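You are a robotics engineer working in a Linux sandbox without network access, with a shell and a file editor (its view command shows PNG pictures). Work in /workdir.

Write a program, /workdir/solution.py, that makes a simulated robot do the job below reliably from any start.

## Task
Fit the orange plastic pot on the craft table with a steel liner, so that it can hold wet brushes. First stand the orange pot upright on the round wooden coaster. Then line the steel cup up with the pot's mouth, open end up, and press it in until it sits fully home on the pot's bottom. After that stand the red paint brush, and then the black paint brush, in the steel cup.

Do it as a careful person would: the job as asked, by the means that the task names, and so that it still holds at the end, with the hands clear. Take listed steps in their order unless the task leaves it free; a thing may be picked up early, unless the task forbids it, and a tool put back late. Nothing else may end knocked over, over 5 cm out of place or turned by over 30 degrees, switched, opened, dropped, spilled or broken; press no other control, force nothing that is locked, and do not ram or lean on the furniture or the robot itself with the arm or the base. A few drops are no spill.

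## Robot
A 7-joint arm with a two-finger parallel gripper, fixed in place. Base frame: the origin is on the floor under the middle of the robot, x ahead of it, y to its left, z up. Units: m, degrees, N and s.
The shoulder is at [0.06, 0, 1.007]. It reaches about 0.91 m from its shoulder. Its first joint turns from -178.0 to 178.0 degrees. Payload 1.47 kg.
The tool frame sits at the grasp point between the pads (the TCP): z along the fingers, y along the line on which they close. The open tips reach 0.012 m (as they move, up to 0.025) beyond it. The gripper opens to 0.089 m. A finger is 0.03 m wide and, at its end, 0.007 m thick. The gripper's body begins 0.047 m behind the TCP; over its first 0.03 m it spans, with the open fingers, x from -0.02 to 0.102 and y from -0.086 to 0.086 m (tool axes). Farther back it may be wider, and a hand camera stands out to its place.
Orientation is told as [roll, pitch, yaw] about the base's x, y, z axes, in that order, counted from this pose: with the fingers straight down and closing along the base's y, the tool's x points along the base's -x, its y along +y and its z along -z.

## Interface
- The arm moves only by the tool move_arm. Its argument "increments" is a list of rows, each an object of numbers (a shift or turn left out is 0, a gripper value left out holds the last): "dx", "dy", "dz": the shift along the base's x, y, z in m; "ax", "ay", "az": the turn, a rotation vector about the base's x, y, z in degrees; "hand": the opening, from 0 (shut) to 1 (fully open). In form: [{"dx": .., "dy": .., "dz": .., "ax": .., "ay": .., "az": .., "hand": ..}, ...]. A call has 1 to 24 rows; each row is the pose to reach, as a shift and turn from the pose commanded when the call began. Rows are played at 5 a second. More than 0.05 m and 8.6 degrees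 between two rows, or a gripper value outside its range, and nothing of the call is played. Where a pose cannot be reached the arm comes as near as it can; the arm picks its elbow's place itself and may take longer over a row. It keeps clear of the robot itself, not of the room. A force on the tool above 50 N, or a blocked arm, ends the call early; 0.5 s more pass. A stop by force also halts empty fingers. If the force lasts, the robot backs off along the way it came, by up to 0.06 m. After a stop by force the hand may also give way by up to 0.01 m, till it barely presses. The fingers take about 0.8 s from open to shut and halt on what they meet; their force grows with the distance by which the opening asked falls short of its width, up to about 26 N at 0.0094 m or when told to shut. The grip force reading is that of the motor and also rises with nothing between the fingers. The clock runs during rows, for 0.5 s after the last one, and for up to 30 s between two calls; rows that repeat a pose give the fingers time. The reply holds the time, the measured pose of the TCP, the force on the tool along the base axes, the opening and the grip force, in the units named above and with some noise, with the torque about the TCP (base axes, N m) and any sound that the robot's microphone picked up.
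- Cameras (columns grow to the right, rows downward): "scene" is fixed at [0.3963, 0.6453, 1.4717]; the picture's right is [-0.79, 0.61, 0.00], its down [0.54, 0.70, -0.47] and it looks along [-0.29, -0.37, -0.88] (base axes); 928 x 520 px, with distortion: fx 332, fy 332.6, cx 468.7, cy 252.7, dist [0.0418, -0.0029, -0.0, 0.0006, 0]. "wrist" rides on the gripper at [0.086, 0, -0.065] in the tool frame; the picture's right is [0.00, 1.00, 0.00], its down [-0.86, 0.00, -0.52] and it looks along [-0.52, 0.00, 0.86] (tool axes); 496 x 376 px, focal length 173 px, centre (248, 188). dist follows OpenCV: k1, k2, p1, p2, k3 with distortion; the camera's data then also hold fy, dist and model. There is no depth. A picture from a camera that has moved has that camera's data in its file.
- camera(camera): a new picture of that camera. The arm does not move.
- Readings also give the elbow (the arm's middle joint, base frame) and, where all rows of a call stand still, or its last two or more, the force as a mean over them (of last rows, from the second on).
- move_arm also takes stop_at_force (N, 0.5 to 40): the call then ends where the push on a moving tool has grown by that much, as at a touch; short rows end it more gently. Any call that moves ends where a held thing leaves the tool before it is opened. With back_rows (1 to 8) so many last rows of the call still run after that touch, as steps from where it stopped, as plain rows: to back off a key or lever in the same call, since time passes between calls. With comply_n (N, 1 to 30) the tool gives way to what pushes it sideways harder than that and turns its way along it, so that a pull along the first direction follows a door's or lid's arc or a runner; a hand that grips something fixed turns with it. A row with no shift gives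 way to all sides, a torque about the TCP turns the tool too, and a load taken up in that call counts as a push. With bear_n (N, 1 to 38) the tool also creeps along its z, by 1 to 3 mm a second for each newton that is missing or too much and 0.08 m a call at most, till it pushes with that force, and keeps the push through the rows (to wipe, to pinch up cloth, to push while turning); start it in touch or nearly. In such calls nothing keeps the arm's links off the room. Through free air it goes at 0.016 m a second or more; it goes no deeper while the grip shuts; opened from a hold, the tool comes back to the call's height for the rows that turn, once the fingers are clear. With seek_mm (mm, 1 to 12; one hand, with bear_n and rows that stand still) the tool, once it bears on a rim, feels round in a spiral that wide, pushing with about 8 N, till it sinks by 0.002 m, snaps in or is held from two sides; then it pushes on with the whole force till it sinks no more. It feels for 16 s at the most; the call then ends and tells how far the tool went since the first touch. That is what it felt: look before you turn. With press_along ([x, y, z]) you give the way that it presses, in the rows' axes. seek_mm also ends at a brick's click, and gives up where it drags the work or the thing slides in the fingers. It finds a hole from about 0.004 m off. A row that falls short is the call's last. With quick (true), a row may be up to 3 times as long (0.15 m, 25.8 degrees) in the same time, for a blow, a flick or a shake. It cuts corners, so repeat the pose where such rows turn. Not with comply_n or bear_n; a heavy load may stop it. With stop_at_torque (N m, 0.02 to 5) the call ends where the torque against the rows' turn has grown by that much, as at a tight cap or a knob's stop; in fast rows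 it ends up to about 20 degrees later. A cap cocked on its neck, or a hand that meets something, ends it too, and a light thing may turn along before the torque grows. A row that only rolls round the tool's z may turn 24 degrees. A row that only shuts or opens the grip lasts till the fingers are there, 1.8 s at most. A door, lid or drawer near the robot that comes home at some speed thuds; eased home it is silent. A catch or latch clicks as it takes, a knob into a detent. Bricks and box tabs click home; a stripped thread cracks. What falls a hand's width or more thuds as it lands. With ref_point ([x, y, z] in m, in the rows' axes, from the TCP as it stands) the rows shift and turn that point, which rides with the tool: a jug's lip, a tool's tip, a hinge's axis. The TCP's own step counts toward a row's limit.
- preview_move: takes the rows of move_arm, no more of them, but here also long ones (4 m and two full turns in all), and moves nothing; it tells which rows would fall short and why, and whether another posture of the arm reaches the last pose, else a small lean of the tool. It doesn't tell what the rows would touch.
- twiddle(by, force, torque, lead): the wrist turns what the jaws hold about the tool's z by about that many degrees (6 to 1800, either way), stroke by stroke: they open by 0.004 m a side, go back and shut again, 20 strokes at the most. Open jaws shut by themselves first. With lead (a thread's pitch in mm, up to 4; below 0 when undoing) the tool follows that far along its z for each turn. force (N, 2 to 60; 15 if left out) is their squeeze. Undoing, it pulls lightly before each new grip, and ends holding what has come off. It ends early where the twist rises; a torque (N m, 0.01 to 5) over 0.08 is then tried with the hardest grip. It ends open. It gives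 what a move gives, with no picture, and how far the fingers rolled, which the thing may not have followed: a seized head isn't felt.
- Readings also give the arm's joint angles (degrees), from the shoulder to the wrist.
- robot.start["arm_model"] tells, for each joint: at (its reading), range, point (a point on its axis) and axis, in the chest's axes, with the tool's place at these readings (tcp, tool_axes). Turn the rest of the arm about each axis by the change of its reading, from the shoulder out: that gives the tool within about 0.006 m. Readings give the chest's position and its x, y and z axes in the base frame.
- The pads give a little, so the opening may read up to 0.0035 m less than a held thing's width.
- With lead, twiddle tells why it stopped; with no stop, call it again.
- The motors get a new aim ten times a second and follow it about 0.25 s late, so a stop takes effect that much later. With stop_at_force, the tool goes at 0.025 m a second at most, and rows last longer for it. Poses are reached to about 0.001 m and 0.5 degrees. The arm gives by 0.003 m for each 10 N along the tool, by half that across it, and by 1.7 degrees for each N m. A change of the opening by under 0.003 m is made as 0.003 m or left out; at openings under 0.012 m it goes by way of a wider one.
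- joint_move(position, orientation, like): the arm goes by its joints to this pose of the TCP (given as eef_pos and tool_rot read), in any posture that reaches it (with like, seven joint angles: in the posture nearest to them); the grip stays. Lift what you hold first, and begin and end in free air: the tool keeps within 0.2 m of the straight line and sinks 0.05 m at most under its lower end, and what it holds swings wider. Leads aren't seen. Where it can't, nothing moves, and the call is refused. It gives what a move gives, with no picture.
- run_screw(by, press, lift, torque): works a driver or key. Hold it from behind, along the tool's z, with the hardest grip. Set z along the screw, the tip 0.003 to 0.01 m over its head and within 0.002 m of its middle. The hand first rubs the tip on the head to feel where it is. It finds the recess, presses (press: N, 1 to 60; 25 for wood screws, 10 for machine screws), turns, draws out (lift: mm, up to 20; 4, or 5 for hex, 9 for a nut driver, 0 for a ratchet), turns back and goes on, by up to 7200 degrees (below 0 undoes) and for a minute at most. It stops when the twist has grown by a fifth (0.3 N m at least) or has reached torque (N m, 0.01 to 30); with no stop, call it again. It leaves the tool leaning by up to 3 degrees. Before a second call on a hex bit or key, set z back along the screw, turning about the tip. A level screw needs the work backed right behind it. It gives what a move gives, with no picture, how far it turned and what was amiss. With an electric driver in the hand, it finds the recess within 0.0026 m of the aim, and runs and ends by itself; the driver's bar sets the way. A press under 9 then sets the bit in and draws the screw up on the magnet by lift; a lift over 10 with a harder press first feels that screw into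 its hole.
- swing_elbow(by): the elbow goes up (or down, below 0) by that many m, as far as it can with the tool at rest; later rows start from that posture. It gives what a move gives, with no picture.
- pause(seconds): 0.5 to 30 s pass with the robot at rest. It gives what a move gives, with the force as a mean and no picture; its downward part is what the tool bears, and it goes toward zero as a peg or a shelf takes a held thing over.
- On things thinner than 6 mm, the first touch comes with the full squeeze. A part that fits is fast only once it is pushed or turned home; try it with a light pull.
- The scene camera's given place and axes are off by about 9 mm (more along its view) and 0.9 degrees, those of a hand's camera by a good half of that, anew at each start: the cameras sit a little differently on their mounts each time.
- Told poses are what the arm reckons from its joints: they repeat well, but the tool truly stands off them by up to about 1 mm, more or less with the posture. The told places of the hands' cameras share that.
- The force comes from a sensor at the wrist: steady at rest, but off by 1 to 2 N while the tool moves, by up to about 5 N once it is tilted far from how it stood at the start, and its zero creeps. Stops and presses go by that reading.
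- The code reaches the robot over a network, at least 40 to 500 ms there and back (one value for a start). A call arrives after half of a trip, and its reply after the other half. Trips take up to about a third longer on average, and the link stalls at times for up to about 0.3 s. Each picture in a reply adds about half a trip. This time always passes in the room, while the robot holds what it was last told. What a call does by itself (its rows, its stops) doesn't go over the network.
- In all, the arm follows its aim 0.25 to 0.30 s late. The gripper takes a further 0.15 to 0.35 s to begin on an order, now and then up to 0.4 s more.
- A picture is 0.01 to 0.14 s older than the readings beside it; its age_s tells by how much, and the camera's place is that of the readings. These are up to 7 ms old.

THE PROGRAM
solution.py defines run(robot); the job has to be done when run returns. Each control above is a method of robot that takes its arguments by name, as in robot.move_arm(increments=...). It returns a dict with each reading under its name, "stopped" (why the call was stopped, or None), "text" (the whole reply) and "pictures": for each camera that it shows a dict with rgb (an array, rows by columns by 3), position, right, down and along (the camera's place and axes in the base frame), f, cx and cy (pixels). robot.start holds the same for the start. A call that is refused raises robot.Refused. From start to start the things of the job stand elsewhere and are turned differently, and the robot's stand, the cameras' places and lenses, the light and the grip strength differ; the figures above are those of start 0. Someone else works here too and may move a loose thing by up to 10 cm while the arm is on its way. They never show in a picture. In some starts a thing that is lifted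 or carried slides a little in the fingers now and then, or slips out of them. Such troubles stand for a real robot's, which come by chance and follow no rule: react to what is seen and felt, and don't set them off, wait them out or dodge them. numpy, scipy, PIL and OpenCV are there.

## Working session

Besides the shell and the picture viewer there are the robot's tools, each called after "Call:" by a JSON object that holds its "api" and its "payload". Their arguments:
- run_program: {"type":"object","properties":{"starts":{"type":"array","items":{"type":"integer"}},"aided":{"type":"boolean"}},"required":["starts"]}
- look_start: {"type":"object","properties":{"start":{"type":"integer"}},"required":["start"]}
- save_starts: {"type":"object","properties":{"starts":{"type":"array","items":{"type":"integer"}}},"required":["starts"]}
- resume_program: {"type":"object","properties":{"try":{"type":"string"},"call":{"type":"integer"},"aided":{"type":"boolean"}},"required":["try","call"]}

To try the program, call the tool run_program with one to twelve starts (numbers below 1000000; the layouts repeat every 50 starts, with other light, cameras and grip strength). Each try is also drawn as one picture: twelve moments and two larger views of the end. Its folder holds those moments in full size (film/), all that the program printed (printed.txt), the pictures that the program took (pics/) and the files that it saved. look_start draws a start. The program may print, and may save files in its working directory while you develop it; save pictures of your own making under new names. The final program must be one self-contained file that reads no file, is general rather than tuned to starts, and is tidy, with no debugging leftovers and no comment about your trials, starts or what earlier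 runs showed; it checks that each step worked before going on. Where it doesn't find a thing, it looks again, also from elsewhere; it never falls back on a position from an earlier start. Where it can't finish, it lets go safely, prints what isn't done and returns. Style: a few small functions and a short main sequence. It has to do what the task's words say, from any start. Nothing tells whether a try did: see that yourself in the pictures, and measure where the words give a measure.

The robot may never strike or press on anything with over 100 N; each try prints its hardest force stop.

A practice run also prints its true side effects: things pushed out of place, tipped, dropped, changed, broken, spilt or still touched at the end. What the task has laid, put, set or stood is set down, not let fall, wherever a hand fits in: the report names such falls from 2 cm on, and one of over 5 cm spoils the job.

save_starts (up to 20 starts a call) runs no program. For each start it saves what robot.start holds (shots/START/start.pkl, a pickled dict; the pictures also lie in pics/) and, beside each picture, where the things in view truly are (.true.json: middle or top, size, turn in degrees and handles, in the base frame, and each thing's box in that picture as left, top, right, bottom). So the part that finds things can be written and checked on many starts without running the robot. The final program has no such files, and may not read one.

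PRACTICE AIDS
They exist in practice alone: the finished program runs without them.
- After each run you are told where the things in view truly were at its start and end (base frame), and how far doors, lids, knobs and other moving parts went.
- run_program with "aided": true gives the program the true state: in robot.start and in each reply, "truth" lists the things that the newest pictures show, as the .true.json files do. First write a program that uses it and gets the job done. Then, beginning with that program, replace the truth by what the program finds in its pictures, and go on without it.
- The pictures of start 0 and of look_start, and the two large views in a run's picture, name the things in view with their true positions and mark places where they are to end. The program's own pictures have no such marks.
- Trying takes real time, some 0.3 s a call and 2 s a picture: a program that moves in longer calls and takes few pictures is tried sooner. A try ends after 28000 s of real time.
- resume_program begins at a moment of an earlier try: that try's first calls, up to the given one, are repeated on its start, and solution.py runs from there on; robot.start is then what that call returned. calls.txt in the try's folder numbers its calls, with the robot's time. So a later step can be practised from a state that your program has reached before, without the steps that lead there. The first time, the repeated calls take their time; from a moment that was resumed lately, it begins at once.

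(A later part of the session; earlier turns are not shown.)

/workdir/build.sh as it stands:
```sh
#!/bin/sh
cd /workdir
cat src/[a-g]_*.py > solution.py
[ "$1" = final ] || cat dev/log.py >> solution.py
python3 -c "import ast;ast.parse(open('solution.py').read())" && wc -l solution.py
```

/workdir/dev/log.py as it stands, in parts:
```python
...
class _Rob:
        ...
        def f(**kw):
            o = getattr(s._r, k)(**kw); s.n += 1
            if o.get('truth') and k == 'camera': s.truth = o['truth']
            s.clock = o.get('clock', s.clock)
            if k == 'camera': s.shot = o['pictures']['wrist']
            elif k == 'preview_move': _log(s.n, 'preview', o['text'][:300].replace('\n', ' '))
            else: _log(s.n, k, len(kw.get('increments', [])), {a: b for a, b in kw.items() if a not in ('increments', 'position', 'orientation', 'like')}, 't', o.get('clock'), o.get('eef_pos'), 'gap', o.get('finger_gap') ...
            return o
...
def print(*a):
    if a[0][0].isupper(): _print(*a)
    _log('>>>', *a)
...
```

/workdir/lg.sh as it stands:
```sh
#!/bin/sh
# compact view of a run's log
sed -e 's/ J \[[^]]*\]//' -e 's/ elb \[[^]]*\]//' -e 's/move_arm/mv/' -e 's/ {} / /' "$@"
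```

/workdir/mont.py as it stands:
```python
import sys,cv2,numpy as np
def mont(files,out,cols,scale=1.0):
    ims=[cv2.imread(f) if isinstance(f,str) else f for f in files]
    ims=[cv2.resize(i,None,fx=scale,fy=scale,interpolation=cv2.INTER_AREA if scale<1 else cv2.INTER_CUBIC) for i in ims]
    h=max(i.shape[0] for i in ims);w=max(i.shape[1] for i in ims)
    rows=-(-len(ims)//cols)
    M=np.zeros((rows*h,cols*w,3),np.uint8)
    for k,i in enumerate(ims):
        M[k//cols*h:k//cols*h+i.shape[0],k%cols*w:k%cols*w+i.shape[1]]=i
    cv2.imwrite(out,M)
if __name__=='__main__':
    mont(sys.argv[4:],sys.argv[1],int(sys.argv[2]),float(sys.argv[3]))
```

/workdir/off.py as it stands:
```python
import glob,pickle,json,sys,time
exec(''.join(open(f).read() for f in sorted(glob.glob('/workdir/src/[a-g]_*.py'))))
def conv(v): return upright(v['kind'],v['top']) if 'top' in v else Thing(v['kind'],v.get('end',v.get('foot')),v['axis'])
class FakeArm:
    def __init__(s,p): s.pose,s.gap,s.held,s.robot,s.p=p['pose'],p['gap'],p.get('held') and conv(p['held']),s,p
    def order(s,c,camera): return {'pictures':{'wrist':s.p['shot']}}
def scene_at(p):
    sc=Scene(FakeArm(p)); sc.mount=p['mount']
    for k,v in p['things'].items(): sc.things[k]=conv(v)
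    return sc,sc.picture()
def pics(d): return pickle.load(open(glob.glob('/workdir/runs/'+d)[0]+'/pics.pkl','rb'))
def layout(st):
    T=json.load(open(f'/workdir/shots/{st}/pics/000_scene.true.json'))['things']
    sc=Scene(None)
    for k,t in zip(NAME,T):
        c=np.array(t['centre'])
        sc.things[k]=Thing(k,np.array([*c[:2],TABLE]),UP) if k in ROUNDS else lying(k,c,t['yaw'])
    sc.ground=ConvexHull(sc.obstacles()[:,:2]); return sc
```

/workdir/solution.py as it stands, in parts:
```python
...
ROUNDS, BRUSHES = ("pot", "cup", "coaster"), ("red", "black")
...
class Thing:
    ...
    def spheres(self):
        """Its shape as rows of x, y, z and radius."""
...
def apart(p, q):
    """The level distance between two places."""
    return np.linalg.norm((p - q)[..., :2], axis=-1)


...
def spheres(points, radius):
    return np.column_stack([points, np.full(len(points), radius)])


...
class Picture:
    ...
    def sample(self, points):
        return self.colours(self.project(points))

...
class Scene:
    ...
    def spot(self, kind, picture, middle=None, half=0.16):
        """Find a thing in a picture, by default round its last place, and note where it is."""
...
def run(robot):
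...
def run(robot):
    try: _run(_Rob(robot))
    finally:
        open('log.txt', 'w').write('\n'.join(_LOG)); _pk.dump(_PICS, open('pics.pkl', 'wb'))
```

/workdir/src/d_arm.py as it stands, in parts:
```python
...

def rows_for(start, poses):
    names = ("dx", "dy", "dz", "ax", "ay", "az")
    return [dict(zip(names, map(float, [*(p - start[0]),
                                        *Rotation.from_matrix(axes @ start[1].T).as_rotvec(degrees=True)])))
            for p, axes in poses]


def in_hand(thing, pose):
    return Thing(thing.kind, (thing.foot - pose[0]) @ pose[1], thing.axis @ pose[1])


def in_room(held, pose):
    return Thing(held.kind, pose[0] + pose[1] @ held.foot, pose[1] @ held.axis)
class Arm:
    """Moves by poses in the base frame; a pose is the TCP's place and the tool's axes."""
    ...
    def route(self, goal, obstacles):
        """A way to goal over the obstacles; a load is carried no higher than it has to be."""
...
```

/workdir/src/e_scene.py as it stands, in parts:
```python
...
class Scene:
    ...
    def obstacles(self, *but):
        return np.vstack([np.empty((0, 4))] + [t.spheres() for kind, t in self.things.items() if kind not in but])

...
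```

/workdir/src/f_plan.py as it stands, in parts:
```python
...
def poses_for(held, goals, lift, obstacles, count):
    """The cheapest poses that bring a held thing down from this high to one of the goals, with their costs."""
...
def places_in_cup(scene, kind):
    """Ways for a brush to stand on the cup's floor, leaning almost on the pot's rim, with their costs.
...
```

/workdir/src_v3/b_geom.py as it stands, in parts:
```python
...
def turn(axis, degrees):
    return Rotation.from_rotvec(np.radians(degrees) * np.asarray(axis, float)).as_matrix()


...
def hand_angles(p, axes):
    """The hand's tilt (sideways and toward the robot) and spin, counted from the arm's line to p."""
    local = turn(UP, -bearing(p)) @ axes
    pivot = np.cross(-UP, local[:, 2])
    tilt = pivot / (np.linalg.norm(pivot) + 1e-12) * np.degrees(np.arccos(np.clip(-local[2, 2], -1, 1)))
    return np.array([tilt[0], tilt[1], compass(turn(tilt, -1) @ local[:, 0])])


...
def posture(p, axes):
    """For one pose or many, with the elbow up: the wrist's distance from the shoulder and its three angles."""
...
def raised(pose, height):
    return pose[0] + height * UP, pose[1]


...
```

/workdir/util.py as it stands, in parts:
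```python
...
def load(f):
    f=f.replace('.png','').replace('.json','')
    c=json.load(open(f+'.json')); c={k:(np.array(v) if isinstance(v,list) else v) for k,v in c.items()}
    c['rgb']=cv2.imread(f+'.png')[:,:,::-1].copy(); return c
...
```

```bash
cd /workdir; grep -n -E ">>> (carry|Try)|preview" runs/025_start104/log.txt | cut -c1-220 | head -60; grep -B22 -m1 "no way" runs/025_start104/log.txt | grep -v preview | sed -e 's/ F \[[^]]*\]//' | cut -c1-190
```

```text
91:59 preview every row is in reach
92:>>> carry red (0.135, 20, 0, 0) [  0.38 -36.74  34.77 117.15] [ 0.52 68.58 64.83 43.07]
103:68 preview every row is in reach
123:81 preview every row is in reach
124:>>> carry black (0.135, 30, 5, 0) [   0.47   47.48   42.64 -128.1 ] [ 0.55 63.52 59.4  73.55]
135:90 preview would fall short: row 21, 22, 23, 24 (row 21: joint 7 at its end (1 is at the shoulder); short by 0.002 m and 49.0 degrees; another posture of the arm reaches the last pose)
136:91 preview would fall short: row 20, 21, 22, 23, 24 (row 20: joint 7 at its end (1 is at the shoulder); short by 0.003 m and 46.0 degrees; another posture of the arm reaches the last pose)
137:92 preview would fall short: row 21, 22, 23, 24 (row 21: joint 7 at its end (1 is at the shoulder); short by 0.002 m and 51.0 degrees; another posture of the arm reaches the last pose)
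138:93 preview would fall short: row 20, 21, 22, 23, 24 (row 20: joint 7 at its end (1 is at the shoulder); short by 0.004 m and 60.0 degrees; another posture of the arm reaches the last pose)
139:94 preview would fall short: row 20, 21, 22, 23, 24 (row 20: joint 7 at its end (1 is at the shoulder); short by 0.003 m and 44.0 degrees; another posture of the arm reaches the last pose)
140:95 preview would fall short: row 21, 22, 23, 24 (row 21: joint 7 at its end (1 is at the shoulder); short by 0.002 m and 49.0 degrees; another posture of the arm reaches the last pose)
141:96 preview would fall short: row 20, 21, 22, 23, 24 (row 20: joint 7 at its end (1 is at the shoulder); short by 0.004 m and 45.0 degrees; another posture of the arm reaches the last pose)
142:97 preview would fall short: row 19, 20, 21, 22, 23 (row 19: joint 7 at its end (1 is at the shoulder); short by 0.005 m and 40.0 degrees; another posture of the arm reaches the last pose)
143:>>> Trying to stand the black brush in the cup: there is no way to set the black brush down.
159:108 preview every row is in reach
160:>>> carry black (0.135, 30, 5, 0) [   0.47   47.29   42.89 -128.55] [ 0.55 63.51 59.41 73.57]
171:117 preview would fall short: row 21, 22, 23, 24 (row 21: joint 7 at its end (1 is at the shoulder); short by 0.003 m and 49.0 degrees; another posture of the arm reaches the last pose)
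172:118 preview would fall short: row 20, 21, 22, 23, 24 (row 20: joint 7 at its end (1 is at the shoulder); short by 0.003 m and 46.0 degrees; another posture of the arm reaches the last pose)
173:119 preview would fall short: row 21, 22, 23, 24 (row 21: joint 7 at its end (1 is at the shoulder); short by 0.002 m and 51.0 degrees; another posture of the arm reaches the last pose)
174:120 preview would fall short: row 20, 21, 22, 23, 24 (row 20: the arm is stretched; short by 0.009 m and 248.0 degrees; another posture of the arm reaches the last pose)
175:121 preview would fall short: row 20, 21, 22, 23, 24 (row 20: joint 7 at its end (1 is at the shoulder); short by 0.003 m and 44.0 degrees; another posture of the arm reaches the last pose)
176:122 preview would fall short: row 19, 20, 21, 22, 23 (row 19: joint 7 at its end (1 is at the shoulder); short by 0.005 m and 40.0 degrees; another posture of the arm reaches the last pose)
177:123 preview would fall short: row 19, 20, 21, 22, 23, 24 (row 19: joint 7 at its end (1 is at the shoulder); short by 0.003 m and 52.0 degrees; another posture of the arm reaches the last pose)
178:124 preview would fall short: row 20, 21, 22, 23, 24 (row 20: the arm is stretched; short by 0.011 m and 269.0 degrees; another posture of the arm reaches the last pose)
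179:>>> Trying to stand the black brush in the cup: there is no way to set the black brush down.
195:135 preview every row is in reach
196:>>> carry black (0.135, 30, 5, 0) [   0.47   47.33   42.85 -128.57] [ 0.55 60.64 55.55 73.22]
205:>>> Trying to stand the black brush in the cup: the black brush slipped out of the fingers.
218:150 preview every row is in reach
219:>>> carry black (0.135, 30, 5, 0) [   0.47   46.76   43.49 -128.94] [ 0.55 60.64 55.55 73.23]
230:159 preview would fall short: row 20, 21, 22, 23, 24 (row 20: joint 7 at its end (1 is at the shoulder); short by 0.005 m and 58.0 degrees; another posture of the arm reaches the last pose)
231:160 preview would fall short: row 20, 21, 22, 23, 24 (row 20: the arm is stretched; short by 0.01 m and 250.0 degrees; another posture of the arm reaches the last pose)
232:161 preview would fall short: row 20, 21, 22, 23, 24 (row 20: joint 7 at its end (1 is at the shoulder); short by 0.003 m and 44.0 degrees; another posture of the arm reaches the last pose)
233:162 preview would fall short: row 20, 21, 22, 23, 24 (row 20: joint 7 at its end (1 is at the shoulder); short by 0.004 m and 56.0 degrees; another posture of the arm reaches the last pose)
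234:163 preview would fall short: row 20, 21, 22, 23, 24 (row 20: joint 7 at its end (1 is at the shoulder); short by 0.003 m and 45.0 degrees; another posture of the arm reaches the last pose)
235:164 preview would fall short: row 19, 20, 21, 22, 23 (row 19: joint 7 at its end (1 is at the shoulder); short by 0.005 m and 40.0 degrees; another posture of the arm reaches the last pose)
236:165 preview would fall short: row 20, 21, 22, 23, 24 (row 20: joint 7 at its end (1 is at the shoulder); short by 0.002 m and 48.0 degrees; another posture of the arm reaches the last pose)
237:166 preview would fall short: row 19, 20, 21, 22, 23, 24 (row 19: joint 7 at its end (1 is at the shoulder); short by 0.003 m and 53.0 degrees; another posture of the arm reaches the last pose)
238:>>> Trying to stand the black brush in the cup: there is no way to set the black brush down.
254:177 preview every row is in reach
255:>>> carry black (0.135, 30, 5, 0) [   0.47   46.71   43.6  -129.4 ] [ 0.55 63.5  59.41 73.58]
266:186 preview would fall short: row 21, 22, 23, 24 (row 21: joint 7 at its end (1 is at the shoulder); short by 0.002 m and 49.0 degrees; another posture of the arm reaches the last pose)
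267:187 preview would fall short: row 20, 21, 22, 23, 24 (row 20: joint 7 at its end (1 is at the shoulder); short by 0.003 m and 45.0 degrees; another posture of the arm reaches the last pose)
268:188 preview would fall short: row 20, 21, 22, 23, 24 (row 20: joint 7 at its end (1 is at the shoulder); short by 0.005 m and 58.0 degrees; another posture of the arm reaches the last pose)
269:189 preview would fall short: row 20, 21, 22, 23, 24 (row 20: the arm is stretched; short by 0.009 m and 252.0 degrees; another posture of the arm reaches the last pose)
270:190 preview would fall short: row 20, 21, 22, 23, 24 (row 20: joint 7 at its end (1 is at the shoulder); short by 0.003 m and 45.0 degrees; another posture of the arm reaches the last pose)
271:191 preview would fall short: row 19, 20, 21, 22, 23 (row 19: joint 7 at its end (1 is at the shoulder); short by 0.004 m and 40.0 degrees; another posture of the arm reaches the last pose)
272:192 preview would fall short: row 20, 21, 22, 23, 24 (row 20: joint 7 at its end (1 is at the shoulder); short by 0.002 m and 48.0 degrees; another posture of the arm reaches the last pose)
273:193 preview would fall short: row 21, 22, 23, 24 (row 21: the arm is stretched; short by 0.009 m and 235.0 degrees; another posture of the arm reaches the last pose)
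274:>>> Trying to stand the black brush in the cup: there is no way to set the black brush down.
290:204 preview every row is in reach
291:>>> carry black (0.135, 30, 5, 0) [   0.47   46.7    43.66 -129.9 ] [ 0.55 63.52 59.4  73.55]
302:213 preview would fall short: row 21, 22, 23, 24 (row 21: joint 7 at its end (1 is at the shoulder); short by 0.001 m and 49.0 degrees; another posture of the arm reaches the last pose)
303:214 preview would fall short: row 20, 21, 22, 23, 24 (row 20: joint 7 at its end (1 is at the shoulder); short by 0.004 m and 45.0 degrees; another posture of the arm reaches the last pose)
304:215 preview would fall short: row 20, 21, 22, 23, 24 (row 20: the arm is stretched; short by 0.01 m and 252.0 degrees; another posture of the arm reaches the last pose)
305:216 preview would fall short: row 20, 21, 22, 23, 24 (row 20: joint 7 at its end (1 is at the shoulder); short by 0.003 m and 45.0 degrees; another posture of the arm reaches the last pose)
306:217 preview would fall short: row 19, 20, 21, 22, 23 (row 19: joint 7 at its end (1 is at the shoulder); short by 0.005 m and 40.0 degrees; another posture of the arm reaches the last pose)
307:218 preview would fall short: row 21, 22, 23, 24 (row 21: joint 7 at its end (1 is at the shoulder); short by 0.003 m and 51.0 degrees; another posture of the arm reaches the last pose)
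308:219 preview would fall short: row 19, 20, 21, 22, 23, 24 (row 19: joint 7 at its end (1 is at the shoulder); short by 0.006 m and 53.0 degrees; another posture of the arm reaches the last pose)
309:220 preview would fall short: row 20, 21, 22, 23, 24 (row 20: the arm is stretched; short by 0.018 m and 243.0 degrees; another posture of the arm reaches the last pose)
80 PICTURE 19
     spot black 0.97 [0.2124 0.5479 0.7453] r0.0 [ 0.87 -0.49  0.  ] err 0.6
>>> carry black (0.135, 30, 5, 0) [   0.47   47.48   42.64 -128.1 ] [ 0.55 63.52 59.4  73.55]
82 move_arm 1 {} t 157.7 [0.183, 0.458, 1.0414] gap 0.028 J [23.4, -31.0, 45.8, 135.4, 37.9, 41.2, -27.6] elb [-0.0649, -0.0131, 1.277]  
83 move_arm 19 {} t 162.3 [0.2737, 0.5057, 0.8123] gap 0.028 J [21.3, 32.8, 40.2, 114.2, 15.7, 38.0, -107.7] elb [0.227, 0.1012, 1.232]  
84 PICTURE 20
     spot black 1.00 [0.2127 0.5476 0.7453] r0.0 [ 0.87 -0.49  0.  ] err 0.5
85 move_arm 3 {} t 164.0 [0.2633, 0.5152, 0.7891] gap 0.028 J [23.9, 36.3, 39.1, 113.7, 14.3, 34.8, -107.2] elb [0.235, 0.1137, 1.219]  
86 move_arm 14 {'stop_at_force': 3} t 167.6 [0.2548, 0.5216, 0.7704] gap 0.028 J [25.7, 39.2, 38.4, 113.1, 13.7, 32.5, -106.7] elb [0.2419, 0.1233, 1.2079] stopped in row 14: the force on th
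87 move_arm 1 {} t 169.2 [0.2548, 0.5216, 0.7703] gap 0.0124 J [25.7, 39.2, 38.4, 113.1, 13.7, 32.5, -106.7] elb [0.2419, 0.1233, 1.2079]  
88 move_arm 5 {} t 171.0 [0.2546, 0.5217, 0.8003] gap 0.0124 J [24.2, 35.5, 40.1, 113.3, 14.5, 35.8, -105.6] elb [0.2309, 0.1141, 1.2219]  
89 PICTURE 21
     near hand paint brush [0.0298 0.0003 0.0467] off [-0.4  0.4  0.1] tilt 0 want 90
>>> Trying to stand the black brush in the cup: there is no way to set the black brush down.
```

```bash
cd /workdir && cat > t17.py <<'EOF'
from off import *
d,i,k=sys.argv[1],int(sys.argv[2]),sys.argv[3]
P=pics(d); sc,pic=scene_at(P[i]); f=sc.arm
arm=Arm.__new__(Arm); arm.pose,arm.gap,arm.held=f.pose,f.gap,f.held
ob=sc.obstacles(k); goals=places_in_cup(sc,k)
put=poses_for(arm.held,goals,.145,ob,8)[0][1]
R=arm.route(raised(put,.145),ob)+[put]
print(len(R))
for p in R[::3]+R[-1:]: print(np.round(p[0],3),np.round(hand_angles(*p)),np.round(posture(*p),2))
EOF
python3 t17.py 025_start104 21 black; python3 t17.py 024_start100 21 black;  python3 t17.py 024_start102 16 red; python3 -c "
import pickle;s=pickle.load(open('/workdir/shots/0/start.pkl','rb'));print(s['arm_model'])"
```

```text
39
[0.255 0.522 0.827] [29. -9. 82.] [   0.47   42.8    47.66 -122.32]
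[0.258 0.525 0.88 ] [ 30. -10.  76.] [   0.48   39.98   52.94 -111.25]
[0.268 0.531 0.885] [ 31. -11.  59.] [  0.48  41.88  53.53 -95.91]
[0.273 0.535 0.947] [ 32. -11.  51.] [  0.5   39.35  59.96 -83.21]
[0.282 0.541 0.98 ] [ 33. -13.  36.] [  0.51  39.72  63.4  -66.1 ]
[0.295 0.549 1.   ] [ 35. -14.  16.] [  0.52  41.31  65.25 -46.01]
[0.307 0.556 1.   ] [ 36. -16.  -4.] [  0.53  43.78  64.93 -27.67]
[0.32  0.563 1.   ] [ 38. -17. -24.] [ 0.53 46.25 64.68 -9.31]
[0.333 0.57  0.99 ] [ 40. -19. -44.] [ 0.54 49.21 63.61  8.07]
[0.347 0.577 0.98 ] [ 41. -20. -64.] [ 0.54 52.2  62.76 25.44]
[0.361 0.584 1.04 ] [ 43. -22. -84.] [ 0.56 51.82 67.82 50.22]
[0.374 0.59  1.06 ] [  45.  -23. -103.] [ 0.57 53.39 69.35 71.01]
[0.389 0.596 1.06 ] [  46.  -25. -123.] [ 0.58 55.78 69.14 89.72]
[0.389 0.596 0.909] [  46.  -25. -123.] [ 0.55 63.41 59.26 73.52]
40
[0.16  0.621 0.8  ] [ 7. -7. 44.] [  0.52  10.85  40.94 -53.62]
[0.207 0.613 0.8  ] [ 12. -10.  28.] [  0.52  19.9   38.17 -46.12]
[0.253 0.602 0.8  ] [ 17. -13.  13.] [  0.51  29.78  36.67 -39.45]
[0.298 0.587 0.8  ] [ 21. -16.  -3.] [  0.51  39.88  36.51 -33.07]
[0.335 0.572 0.815] [ 25. -18. -16.] [  0.51  46.58  38.47 -25.9 ]
[0.371 0.555 0.87 ] [ 29. -20. -29.] [  0.51  48.96  43.79 -13.46]
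[0.413 0.531 0.89 ] [ 34. -23. -45.] [ 0.51 55.36 46.92 -2.79]
[0.427 0.523 0.95 ] [ 36. -24. -50.] [ 0.51 53.03 51.92  7.17]
[0.466 0.495 0.99 ] [ 41. -27. -66.] [ 0.52 57.47 56.37 21.35]
[0.497 0.47  1.01 ] [ 45. -29. -79.] [ 0.52 61.96 59.13 32.03]
[0.527 0.442 1.05 ] [ 49. -31. -92.] [ 0.52 65.07 63.02 45.53]
[0.56  0.407 1.05 ] [  54.  -34. -107.] [ 0.52 71.55 65.05 56.22]
[0.591 0.369 1.05 ] [  58.  -37. -123.] [ 0.52 77.63 67.65 67.26]
[0.6   0.356 0.898] [  60.  -38. -128.] [ 0.51 86.47 66.38 53.63]
[0.6   0.356 0.898] [  60.  -38. -128.] [ 0.51 86.47 66.38 53.63]
20
[0.299 0.505 0.82 ] [ -17.   10. -121.] [  0.54 -17.37  66.08 135.63]
[0.337 0.509 0.86 ] [  -2.    4. -118.] [  0.53  -1.94  60.37 119.93]
[0.367 0.511 0.91 ] [  10.   -1. -116.] [  0.54  11.68  61.86 107.39]
[0.382 0.511 0.97 ] [  16.   -4. -116.] [  0.55  17.76  68.53 103.27]
[0.401 0.511 1.02 ] [  24.   -7. -114.] [ 0.57 25.73 73.97 98.66]
[0.441 0.508 1.05 ] [  39.  -13. -112.] [ 0.58 42.74 76.41 87.54]
[0.469 0.504 1.047] [  50.  -18. -110.] [ 0.58 54.42 77.04 78.67]
[0.469 0.504 0.902] [  50.  -18. -110.] [ 0.55 59.44 66.82 64.23]
{'at': [90.92, 5.49, 1.99, 84.3, -0.1, 90.12, -86.91], 'range': [[-175.0, 175.0], [-116.0, 118.0], [-175.0, 175.0], [-3.0, 181.0], [-175.0, 175.0], [-95.0, 178.0], [-175.0, 175.0]], 'point': [[0.06, 0.0, 0.0], [0.06, 0.0, 0.0], [0.0595, 0.028, 0.2917], [0.0569, 0.0802, 0.2866], [0.0398, 0.422, 0.3654], [0.0398, 0.422, 0.3654], [0.0358, 0.4981, 0.2685]], 'axis': [[0.0, 0.0, 1.0], [-0.9999, -0.0161, 0.0], [-0.0015, 0.0957, 0.9954], [-0.9987, -0.0507, 0.0033], [-0.0507, 0.9987, 0.0036], [-0.9987, -0.0507, 0.0016], [-0.0017, 0.0015, -1.0]], 'slides': [False, False, False, False, False, False, False], 'tcp': [0.0355, 0.4983, 0.1187], 'tool_axes': [[-1.0, 0.0032, 0.0017],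 [0.0032, 1.0, 0.0015], [-0.0017, 0.0015, -1.0]]}
```

```bash
cd /workdir && python3 - <<'EOF'
s=open('src/d_arm.py').read()
a=s.index('def rows_for'); b=s.index('def in_hand')
s=s[:a]+'''def rows_for(start, poses):
    """The rows for a run of poses; their rotation vectors go on growing past half a turn."""
    rows, last = [], np.zeros(3)
    for p, axes in poses:
        short = Rotation.from_matrix(axes @ start[1].T).as_rotvec(degrees=True)
        long = short * (1 - 360 / max(np.linalg.norm(short), 1e-9))
        last = long if np.linalg.norm(long - last) < np.linalg.norm(short - last) - 90 else short
        rows.append(dict(zip(("dx", "dy", "dz", "ax", "ay", "az"), map(float, [*(p - start[0]), *last]))))
    return rows


'''+s[b:]
open('src/d_arm.py','w').write(s)
EOF
cat >> t17.py <<'EOF'
r=rows_for(arm.pose,R)
print('turn',[int(np.linalg.norm([x['ax'],x['ay'],x['az']])) for x in r[::3]])
EOF
python3 t17.py 025_start104 21 black | tail -1; python3 t17.py 024_start100 21 black | tail -1;  python3 t17.py 024_start102 16 red | tail -1; ./build.sh; sed -n 80,82p runs/025_start104/calls.txt | cut -c1-150
```

```text
turn [0, 6, 27, 33, 54, 74, 94, 114, 134, 154, 167, 186, 205, 212]
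turn [0, 20, 40, 61, 77, 94, 113, 120, 138, 157, 168, 185, 200, 210]
turn [0, 16, 32, 41, 48, 64, 80]
1320 solution.py
80 154.7 s camera
81 155.9 s preview_move
82 157.7 s move_arm
```

Call:
{"api": "run_program", "payload": {"starts": [104,114,115,116,117,118,119,120], "aided": true}}

```text
start 104: the program ran to its end; ended at 256 s after 139 calls; force stops 0; side effects: none; picture: runs/026_start104/film.png
truly, at the start (base frame, m): pencil cup middle [0.11, 0.747, 0.788], turned 32.0 degrees; wooden coaster middle [0.373, 0.581, 0.746], turned -7.0 degrees; steel cup middle [0.463, 0.38, 0.778], turned 105.0 degrees; paint brush middle [0.459, 0.244, 0.745], turned 137.0 degrees; paint brush middle [0.213, 0.548, 0.745], turned -30.0 degrees
truly, at the end (base frame, m): pencil cup middle [0.377, 0.582, 0.8], turned 26.0 degrees; wooden coaster middle [0.373, 0.581, 0.746], turned -7.0 degrees; steel cup middle [0.376, 0.581, 0.794], turned 139.0 degrees; paint brush middle [0.36, 0.607, 0.848], turned 120.0 degrees; paint brush middle [0.351, 0.565, 0.86], turned -151.0 degrees; award card middle [0.587, 0.672, 0.742], turned -41.0 degrees; award card middle [0.587, 0.672, 0.741], turned -43.0 degrees; award card middle [0.587, 0.672, 0.74], turned -45.0 degrees
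truly, parts that move: glue gun stand switch turns from -12 (shut) to 12 (open) degrees: -12 at the start, -12 to -12 on the way, -12 at the end
Trying to stand the pot on the coaster: the orange pot slipped out of the fingers.
Trying to press the cup into the pot: the steel cup slipped out of the fingers.
Done.

start 114: the program ran to its end; ended at 189 s after 108 calls; force stops 0; side effects: none; picture: runs/026_start114/film.png
truly, at the start (base frame, m): pencil cup middle [0.33, 0.663, 0.788], turned -26.0 degrees; wooden coaster middle [0.382, 0.464, 0.746], turned 18.0 degrees; steel cup middle [0.482, 0.563, 0.778], turned 134.0 degrees; paint brush middle [0.597, 0.288, 0.745], turned 41.0 degrees; paint brush middle [0.156, 0.723, 0.745], turned 70.0 degrees
truly, at the end (base frame, m): pencil cup middle [0.383, 0.465, 0.8], turned -39.0 degrees; wooden coaster middle [0.382, 0.464, 0.746], turned 18.0 degrees; steel cup middle [0.382, 0.465, 0.794], turned 130.0 degrees; paint brush middle [0.368, 0.492, 0.848], turned 120.0 degrees; paint brush middle [0.38, 0.498, 0.851], turned 117.0 degrees
truly, parts that move: glue gun stand switch turns from -12 (shut) to 12 (open) degrees: -12 at the start, -12 to -12 on the way, -12 at the end
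Done.

start 115: the program ran to its end; ended at 207 s after 121 calls; force stops 0; side effects: none; picture: runs/026_start115/film.png
truly, at the start (base frame, m): pencil cup middle [0.321, 0.709, 0.788], turned -144.0 degrees; wooden coaster middle [0.455, 0.565, 0.746], turned -57.0 degrees; steel cup middle [0.708, 0.387, 0.778], turned -32.0 degrees; paint brush middle [0.562, 0.282, 0.745], turned -46.0 degrees; paint brush middle [0.15, 0.699, 0.745], turned 45.0 degrees
truly, at the end (base frame, m): pencil cup middle [0.456, 0.565, 0.8], turned -158.0 degrees; wooden coaster middle [0.455, 0.565, 0.746], turned -57.0 degrees; steel cup middle [0.455, 0.565, 0.794], turned -5.0 degrees; paint brush middle [0.468, 0.537, 0.849], turned -63.0 degrees; paint brush middle [0.488, 0.574, 0.857], turned 0.0 degrees
truly, parts that move: glue gun stand switch turns from -12 (shut) to 12 (open) degrees: -12 at the start, -12 to -12 on the way, -12 at the end
Trying to stand the red brush in the cup: the red brush slipped out of the fingers.
Done.

start 116: the program ran to its end; ended at 233 s after 119 calls; force stops 0; side effects: none; picture: runs/026_start116/film.png
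truly, at the start (base frame, m): pencil cup middle [0.256, 0.68, 0.788], turned 111.0 degrees; wooden coaster middle [0.372, 0.458, 0.746], turned 152.0 degrees; steel cup middle [0.48, 0.282, 0.778], turned 124.0 degrees; paint brush middle [0.395, 0.337, 0.745], turned 41.0 degrees; paint brush middle [0.183, 0.496, 0.745], turned 135.0 degrees
truly, at the end (base frame, m): pencil cup middle [0.373, 0.458, 0.8], turned 94.0 degrees; wooden coaster middle [0.372, 0.458, 0.746], turned 152.0 degrees; steel cup middle [0.373, 0.458, 0.794], turned 145.0 degrees; paint brush middle [0.373, 0.489, 0.848], turned 89.0 degrees; paint brush middle [0.397, 0.437, 0.858], turned -60.0 degrees
truly, parts that move: glue gun stand switch turns from -12 (shut) to 12 (open) degrees: -12 at the start, -12 to -12 on the way, -12 at the end; glue gun trigger slides from 0 (shut) to 12 (open) mm: -0 at the start, -0 to -0 on the way, -0 at the end
Done.

start 117: the program ran to its end; ended at 251 s after 148 calls; force stops 0; side effects: none; picture: runs/026_start117/film.png
truly, at the start (base frame, m): pencil cup middle [0.327, 0.624, 0.788], turned -44.0 degrees; wooden coaster middle [0.441, 0.523, 0.746], turned 18.0 degrees; steel cup middle [0.612, 0.32, 0.778], turned -86.0 degrees; paint brush middle [0.501, 0.203, 0.745], turned -64.0 degrees; paint brush middle [0.117, 0.59, 0.745], turned 109.0 degrees
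truly, at the end (base frame, m): pencil cup middle [0.441, 0.526, 0.8], turned -57.0 degrees; wooden coaster middle [0.441, 0.523, 0.746], turned 18.0 degrees; steel cup middle [0.441, 0.526, 0.794], turned -62.0 degrees; paint brush middle [0.415, 0.543, 0.848], turned 145.0 degrees; paint brush middle [0.455, 0.551, 0.86], turned 24.0 degrees; award card middle [0.552, 0.636, 0.742], turned -41.0 degrees; award card middle [0.552, 0.636, 0.741], turned -43.0 degrees; award card middle [0.552, 0.636, 0.74], turned -45.0 degrees
truly, parts that move: glue gun stand switch turns from -12 (shut) to 12 (open) degrees: -12 at the start, -12 to -12 on the way, -12 at the end; seal press ram slides from 0 (shut) to 60 (open) mm: 0 at the start, 0 to 0 on the way, 0 at the end; seal press lever turns from 0 (shut) to 34 (open) degrees: -0 at the start, -0 to -0 on the way, -0 at the end; glue gun trigger slides from 0 (shut) to 12 (open) mm: -0 at the start, -0 to -0 on the way, -0 at the end
Trying to stand the red brush in the cup: the red brush slipped out of the fingers.
Trying to stand the black brush in the cup: the black brush slipped out of the fingers.
Done.

start 118: the program ran to its end; ended at 227 s after 122 calls; force stops 0; side effects: none; picture: runs/026_start118/film.png
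truly, at the start (base frame, m): pencil cup middle [0.385, 0.66, 0.788], turned 58.0 degrees; wooden coaster middle [0.534, 0.517, 0.746], turned -36.0 degrees; steel cup middle [0.538, 0.275, 0.778], turned -149.0 degrees; paint brush middle [0.732, 0.358, 0.745], turned 144.0 degrees; paint brush middle [0.264, 0.634, 0.745], turned 131.0 degrees
truly, at the end (base frame, m): pencil cup middle [0.534, 0.516, 0.8], turned 42.0 degrees; wooden coaster middle [0.534, 0.517, 0.746], turned -36.0 degrees; steel cup middle [0.534, 0.516, 0.794], turned -134.0 degrees; paint brush middle [0.551, 0.49, 0.848], turned -56.0 degrees; paint brush middle [0.559, 0.531, 0.86], turned 29.0 degrees; award card middle [0.658, 0.672, 0.742], turned -41.0 degrees; award card middle [0.658, 0.672, 0.741], turned -43.0 degrees; award card middle [0.658, 0.672, 0.74], turned -45.0 degrees
truly, parts that move: glue gun stand switch turns from -12 (shut) to 12 (open) degrees: -12 at the start, -12 to -12 on the way, -12 at the end; glue gun trigger slides from 0 (shut) to 12 (open) mm: -0 at the start, -0 to -0 on the way, -0 at the end; seal press die slides from 0 (shut) to 24 (open) mm: -0 at the start, -0 to -0 on the way, -0 at the end; seal press ram slides from 0 (shut) to 60 (open) mm: 0 at the start, 0 to 0 on the way, 0 at the end
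Trying to stand the red brush in the cup: the fingers missed the red brush.
Done.

start 119: the program ran to its end; ended at 213 s after 123 calls; force stops 0; side effects: none; picture: runs/026_start119/film.png
truly, at the start (base frame, m): pencil cup middle [0.32, 0.644, 0.788], turned 145.0 degrees; wooden coaster middle [0.412, 0.537, 0.746], turned -139.0 degrees; steel cup middle [0.541, 0.435, 0.778], turned -22.0 degrees; paint brush middle [0.583, 0.117, 0.745], turned 6.0 degrees; paint brush middle [0.168, 0.662, 0.745], turned 77.0 degrees
truly, at the end (base frame, m): pencil cup middle [0.414, 0.538, 0.8], turned 133.0 degrees; wooden coaster middle [0.412, 0.537, 0.746], turned -139.0 degrees; steel cup middle [0.414, 0.538, 0.794], turned -6.0 degrees; paint brush middle [0.444, 0.541, 0.848], turned 3.0 degrees; paint brush middle [0.382, 0.532, 0.851], turned 172.0 degrees; award card middle [0.587, 0.601, 0.742], turned -41.0 degrees; award card middle [0.587, 0.601, 0.741], turned -43.0 degrees; award card middle [0.587, 0.601, 0.74], turned -45.0 degrees
truly, parts that move: glue gun stand switch turns from -12 (shut) to 12 (open) degrees: -12 at the start, -12 to -12 on the way, -12 at the end; glue gun trigger slides from 0 (shut) to 12 (open) mm: -0 at the start, -0 to -0 on the way, -0 at the end; seal press die slides from 0 (shut) to 24 (open) mm: -0 at the start, -0 to -0 on the way, -0 at the end; seal press ram slides from 0 (shut) to 60 (open) mm: 0 at the start, 0 to 0 on the way, 0 at the end
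Trying to stand the red brush in the cup: the red brush slipped out of the fingers.
Done.

start 120: the program ran to its end; ended at 241 s after 123 calls; force stops 0; side effects: none; picture: runs/026_start120/film.png
truly, at the start (base frame, m): pencil cup middle [0.106, 0.703, 0.788], turned -56.0 degrees; wooden coaster middle [0.401, 0.578, 0.746], turned -26.0 degrees; steel cup middle [0.682, 0.438, 0.778], turned -33.0 degrees; paint brush middle [0.515, 0.34, 0.745], turned -123.0 degrees; paint brush middle [0.306, 0.702, 0.745], turned 32.0 degrees
truly, at the end (base frame, m): pencil cup middle [0.402, 0.579, 0.8], turned -84.0 degrees; wooden coaster middle [0.401, 0.578, 0.746], turned -26.0 degrees; steel cup middle [0.402, 0.58, 0.794], turned 18.0 degrees; paint brush middle [0.42, 0.553, 0.848], turned -47.0 degrees; paint brush middle [0.431, 0.567, 0.85], turned -40.0 degrees
truly, parts that move: glue gun stand switch turns from -12 (shut) to 12 (open) degrees: -12 at the start, -12 to -12 on the way, -12 at the end; glue gun trigger slides from 0 (shut) to 12 (open) mm: -0 at the start, -0 to -0 on the way, -0 at the end
Trying to press the cup into the pot: the steel cup slipped out of the fingers.
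Done.
```

```bash
cd /workdir && grep -h ">>> carry" runs/026_start104/log.txt; grep -c "would fall" runs/026_*/log.txt | tr '\n' ' '; grep -h "would fall" runs/026_*/log.txt | cut -c1-170; echo; grep -B12 -m1 "no way" runs/024_start102/log.txt | head -3 | cut -c1-100; echo; grep -h -E ">>> (lower|press)" runs/02[456]_*/log.txt | awk '{k=$2" "$3; if($2=="press")k="press"$4; v=($2=="press")?$6:$5; a[k]=a[k]" "v} END{for(k in a)print k,a[k]}'; for r in 025_start112 026_start118 025_start102; do ./lg.sh runs/$r/log.txt | grep -B9 -A16 -m1 "missed" | grep -E "spot (red|cup)|missed" | cut -c1-110; echo; done; grep -h "heard" runs/02[456]_*/log.txt | grep -v "left the tool" | sed -e 's/ J \[.*elb \[[^]]*\]//' | cut -c1-160
```

```text
>>> carry red (0.135, 20, 0, 0) [  0.38 -36.83  34.67 116.99] [ 0.54 65.96 55.3  67.95]
>>> carry black (0.135, 20, 0, 0) [   0.48   30.52   42.21 -109.29] [ 0.53 72.49 76.47 42.21]
runs/026_start104/log.txt:0 runs/026_start114/log.txt:0 runs/026_start115/log.txt:0 runs/026_start116/log.txt:0 runs/026_start117/log.txt:0 runs/026_start118/log.txt:0 runs/026_start119/log.txt:0 runs/026_start120/log.txt:0 
65 move_arm 1 {} t 124.5 [0.2996, 0.5051, 0.769] gap 0.0125 F [0.2, 0.4, 0.5] J [60.1, 41.3, 12.9, 9
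66 move_arm 5 {} t 126.3 [0.2994, 0.5046, 0.7985] gap 0.0125 F [0.3, 0.1, -0.3] J [59.9, 38.3, 13.4,
67 PICTURE 16

press15  -0.3 -0.4 -0.3 0.2 -0.4 -0.2 0.1 -0.1 -0.4 0.1 -0.7 -0.3 -0.4 -0.1 -0.6 -0.5 -0.4 0.0 0.3 0.2 -0.5 -0.7 -0.5 -0.6 -0.6 0.5 -0.3 -0.4 -0.7 -0.1 0.0 -0.2
lower pot  0.0 0.3 0.3 -0.2 0.8 -0.0 0.1 0.7 -0.1 -0.0 0.2 0.7 1.2 0.6 9.5 0.1 0.5 0.4 -0.6 -0.0 0.8 0.1 0.5 -0.1 6.5 0.6 0.0 0.4 1.3 0.1 0.0 0.0 0.4
lower black  3.8 2.3 3.0 -0.2 2.8 3.1 3.0 2.9 3.2 2.3 1.5 2.1 2.5 1.1 3.3 3.0 2.3 3.9 2.5 3.2 2.4 2.6 3.8 3.1 2.4 2.4 3.5 1.1 2.3 1.9 2.0 3.9 3.0
lower cup  2.0 3.2 0.7 5.9 -0.6 2.1 3.8 0.8 5.6 1.0 0.8 7.2 1.9 0.9 1.9 1.2 0.7 1.2 0.7 1.2 5.8 7.1 2.7 4.3 0.6 1.8 1.1 2.8 4.4 0.4 0.3 2.5 0.9 1.9
lower red  3.3 2.7 2.6 2.7 3.6 3.3 2.0 4.2 2.6 3.9 4.2 1.3 3.9 3.8 3.4 2.6 3.2 7.3 3.6 4.7 2.7 3.5 3.9 3.4 3.0 3.6 6.1 1.8 3.0 3.2 5.5 3.9
     spot red 1.00 [0.4337 0.3804 0.7453] r0.0 [-0.72  0.7   0.  ] err 0.5
>>> Trying to stand the red brush in the cup: the fingers missed the red brush.
     spot cup 1.00 [0.5498 0.4362 0.7935] r0.0  err 0.8
     spot red 0.99 [0.5054 0.3208 0.7453] r0.0 [-0.72  0.7   0.  ] err 0.6

     spot red 1.00 [0.7328 0.3584 0.7453] r0.0 [-0.81  0.58  0.  ] err 0.9
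>>> Trying to stand the red brush in the cup: the fingers missed the red brush.
     spot cup 1.00 [0.5343 0.516  0.7935] r0.0  err 0.3
     spot red 1.00 [0.7783 0.427  0.7453] r0.0 [-0.86  0.51  0.  ] err 0.3

     spot cup 1.00 [0.5784 0.374  0.7775] r34.7  err 1.9
     spot cup 0.98 [0.5792 0.3741 0.7775] r35.3  err 1.4
>>> Trying to press the cup into the pot: the fingers missed the steel cup.
```

```bash
cd /workdir && cat > t18.py <<'EOF'
from off import *
from mont import mont
ims=[]
for f in sorted(glob.glob('runs/02[56]_*/pics.pkl')):
    P=pickle.load(open(f,'rb'))
    for i,p in enumerate(P):
        if p['held'] and p['held']['kind'] in BRUSHES and p['pose'][0][2]>.98:
            sc,pic=scene_at(p); pot=sc['pot']
            rgb,seen=pic.sample(pot.spheres()[None,:,:3])
            s=sc.spot('pot',pic)
            print(f[5:18],i,'cam',np.round(pic.place-pot.top,2),'seen',seen.sum(),s and '%.2f %.1f'%(s.score,1e3*apart(s.thing.top,pot.top)))
            if len(ims)<12 and i%2: im=np.uint8(pic.rgb[:,:,::-1]*255).copy(); im[pic.free<.5]//=2; ims.append(im)
mont(ims,'m1.png',4,.7)
EOF
python3 t18.py
python3 - <<'EOF'
import os; os.chdir('/workdir')
exec(open('off.py').read())
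p=pics('025_start104')[21]; sc,pic=scene_at(p); f=sc.arm
arm=Arm.__new__(Arm); arm.pose,arm.gap,arm.held=f.pose,f.gap,f.held
ob=sc.obstacles('black'); put=poses_for(arm.held,places_in_cup(sc,'black'),.145,ob,8)[0][1]
R=arm.route(raised(put,.145),ob)+[put]; R=[R[k] for k in np.unique(np.linspace(len(R)-1,0,24,endpoint=False,dtype=int))]
new=rows_for(arm.pose,R); old=[rows_for(arm.pose,[q])[0] for q in R]
open('solution.py','w').write('def run(robot):\n    for name,rows in (("wrapped",%r),("continuous",%r)):\n        print(name,robot.preview_move(increments=rows)["text"][:160])\n'%(old,new))
EOF
```

```text
025_start100/ 17 cam [ 0.01 -0.1   0.13] seen 0 None
025_start100/ 24 cam [-0.08  0.07  0.14] seen 0 None
025_start102/ 23 cam [ 0.06 -0.09  0.16] seen 0 None
025_start102/ 28 cam [ 0.05 -0.12  0.12] seen 0 None
025_start104/ 17 cam [ 0.05 -0.08  0.16] seen 0 None
025_start105/ 17 cam [ 0.07 -0.05  0.17] seen 0 None
025_start105/ 22 cam [ 0.07 -0.    0.3 ] seen 0 None
025_start106/ 23 cam [0.01 0.04 0.3 ] seen 4 None
025_start106/ 28 cam [ 0.07 -0.06  0.17] seen 3 None
025_start107/ 18 cam [-0.1   0.    0.13] seen 0 None
025_start107/ 25 cam [-0.03  0.07  0.28] seen 0 None
025_start108/ 21 cam [ 0.01 -0.09  0.14] seen 0 None
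025_start108/ 26 cam [ 0.05 -0.05  0.28] seen 0 None
025_start109/ 28 cam [-0.03  0.01  0.27] seen 0 None
025_start109/ 33 cam [-0.09 -0.03  0.12] seen 0 None
025_start110/ 18 cam [ 0.06 -0.08  0.14] seen 0 None
025_start110/ 23 cam [ 0.04 -0.02  0.31] seen 0 None
025_start111/ 24 cam [-0.09  0.03  0.16] seen 0 None
025_start111/ 29 cam [-0.08  0.04  0.13] seen 0 None
025_start112/ 21 cam [-0.09  0.05  0.22] seen 53 0.96 1.3
025_start112/ 26 cam [-0.13  0.05  0.14] seen 0 None
025_start113/ 31 cam [-0.09  0.02  0.17] seen 0 None
025_start113/ 36 cam [-0.12  0.01  0.15] seen 0 None
026_start104/ 24 cam [ 0.04 -0.07  0.17] seen 0 None
026_start104/ 29 cam [ 0.05 -0.1   0.14] seen 0 None
026_start114/ 17 cam [0.01 0.01 0.3 ] seen 0 None
026_start114/ 22 cam [ 0.05 -0.01  0.28] seen 0 None
026_start115/ 21 cam [-0.08 -0.    0.14] seen 0 None
026_start115/ 26 cam [-0.03  0.04  0.28] seen 0 None
026_start116/ 17 cam [0.03 0.03 0.3 ] seen 2 None
026_start116/ 22 cam [-0.09 -0.01  0.15] seen 0 None
026_start117/ 23 cam [ 0.06 -0.07  0.19] seen 15 0.64 1.2
026_start117/ 32 cam [ 0.06 -0.02  0.3 ] seen 0 None
026_start118/ 20 cam [-0.1   0.04  0.17] seen 1 None
026_start118/ 25 cam [-0.08  0.04  0.13] seen 0 None
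026_start119/ 22 cam [0.   0.01 0.3 ] seen 0 None
026_start119/ 27 cam [ 0.   -0.07  0.29] seen 0 None
026_start120/ 20 cam [-0.08  0.    0.14] seen 0 None
026_start120/ 25 cam [-0.03  0.01  0.28] seen 0 None
```

Call:
{"api": "resume_program", "payload": {"try": "025_start104", "call": 88, "aided": true}}

```text
start 104: the program ran to its end; ended at 170 s after 2 calls; force stops 0; side effects: brush is still touched; picture: runs/027_start104/film.png
truly, at the start (base frame, m): pencil cup middle [0.11, 0.747, 0.788], turned 32.0 degrees; wooden coaster middle [0.373, 0.581, 0.746], turned -7.0 degrees; steel cup middle [0.463, 0.38, 0.778], turned 105.0 degrees; paint brush middle [0.459, 0.244, 0.745], turned 137.0 degrees; paint brush middle [0.213, 0.548, 0.745], turned -30.0 degrees
truly, at the end (base frame, m): pencil cup middle [0.376, 0.582, 0.8], turned 10.0 degrees; wooden coaster middle [0.373, 0.581, 0.746], turned -7.0 degrees; steel cup middle [0.376, 0.582, 0.794], turned 123.0 degrees; paint brush middle [0.345, 0.582, 0.849], turned 178.0 degrees; paint brush middle [0.213, 0.548, 0.775], turned -30.0 degrees; greeting card middle [0.382, 0.834, 0.74], turned -47.0 degrees; award card middle [0.587, 0.672, 0.742], turned -41.0 degrees; award card middle [0.587, 0.672, 0.741], turned -43.0 degrees; award card middle [0.587, 0.672, 0.74], turned -45.0 degrees; greeting card middle [0.293, 0.923, 0.74], turned -42.0 degrees
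truly, parts that move: glue gun stand switch turns from -12 (shut) to 12 (open) degrees: -12 at the start, -12 to -12 on the way, -12 at the end
wrapped would fall short: row 21, 22, 23, 24 (row 21: joint 7 at its end (1 is at the shoulder); short by 0.002 m and 49.0 degrees; another posture of the arm reaches t
continuous every row is in reach
```

View /workdir/m1.png

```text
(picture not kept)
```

```bash
cd /workdir && ./build.sh
```

```text
1320 solution.py
```

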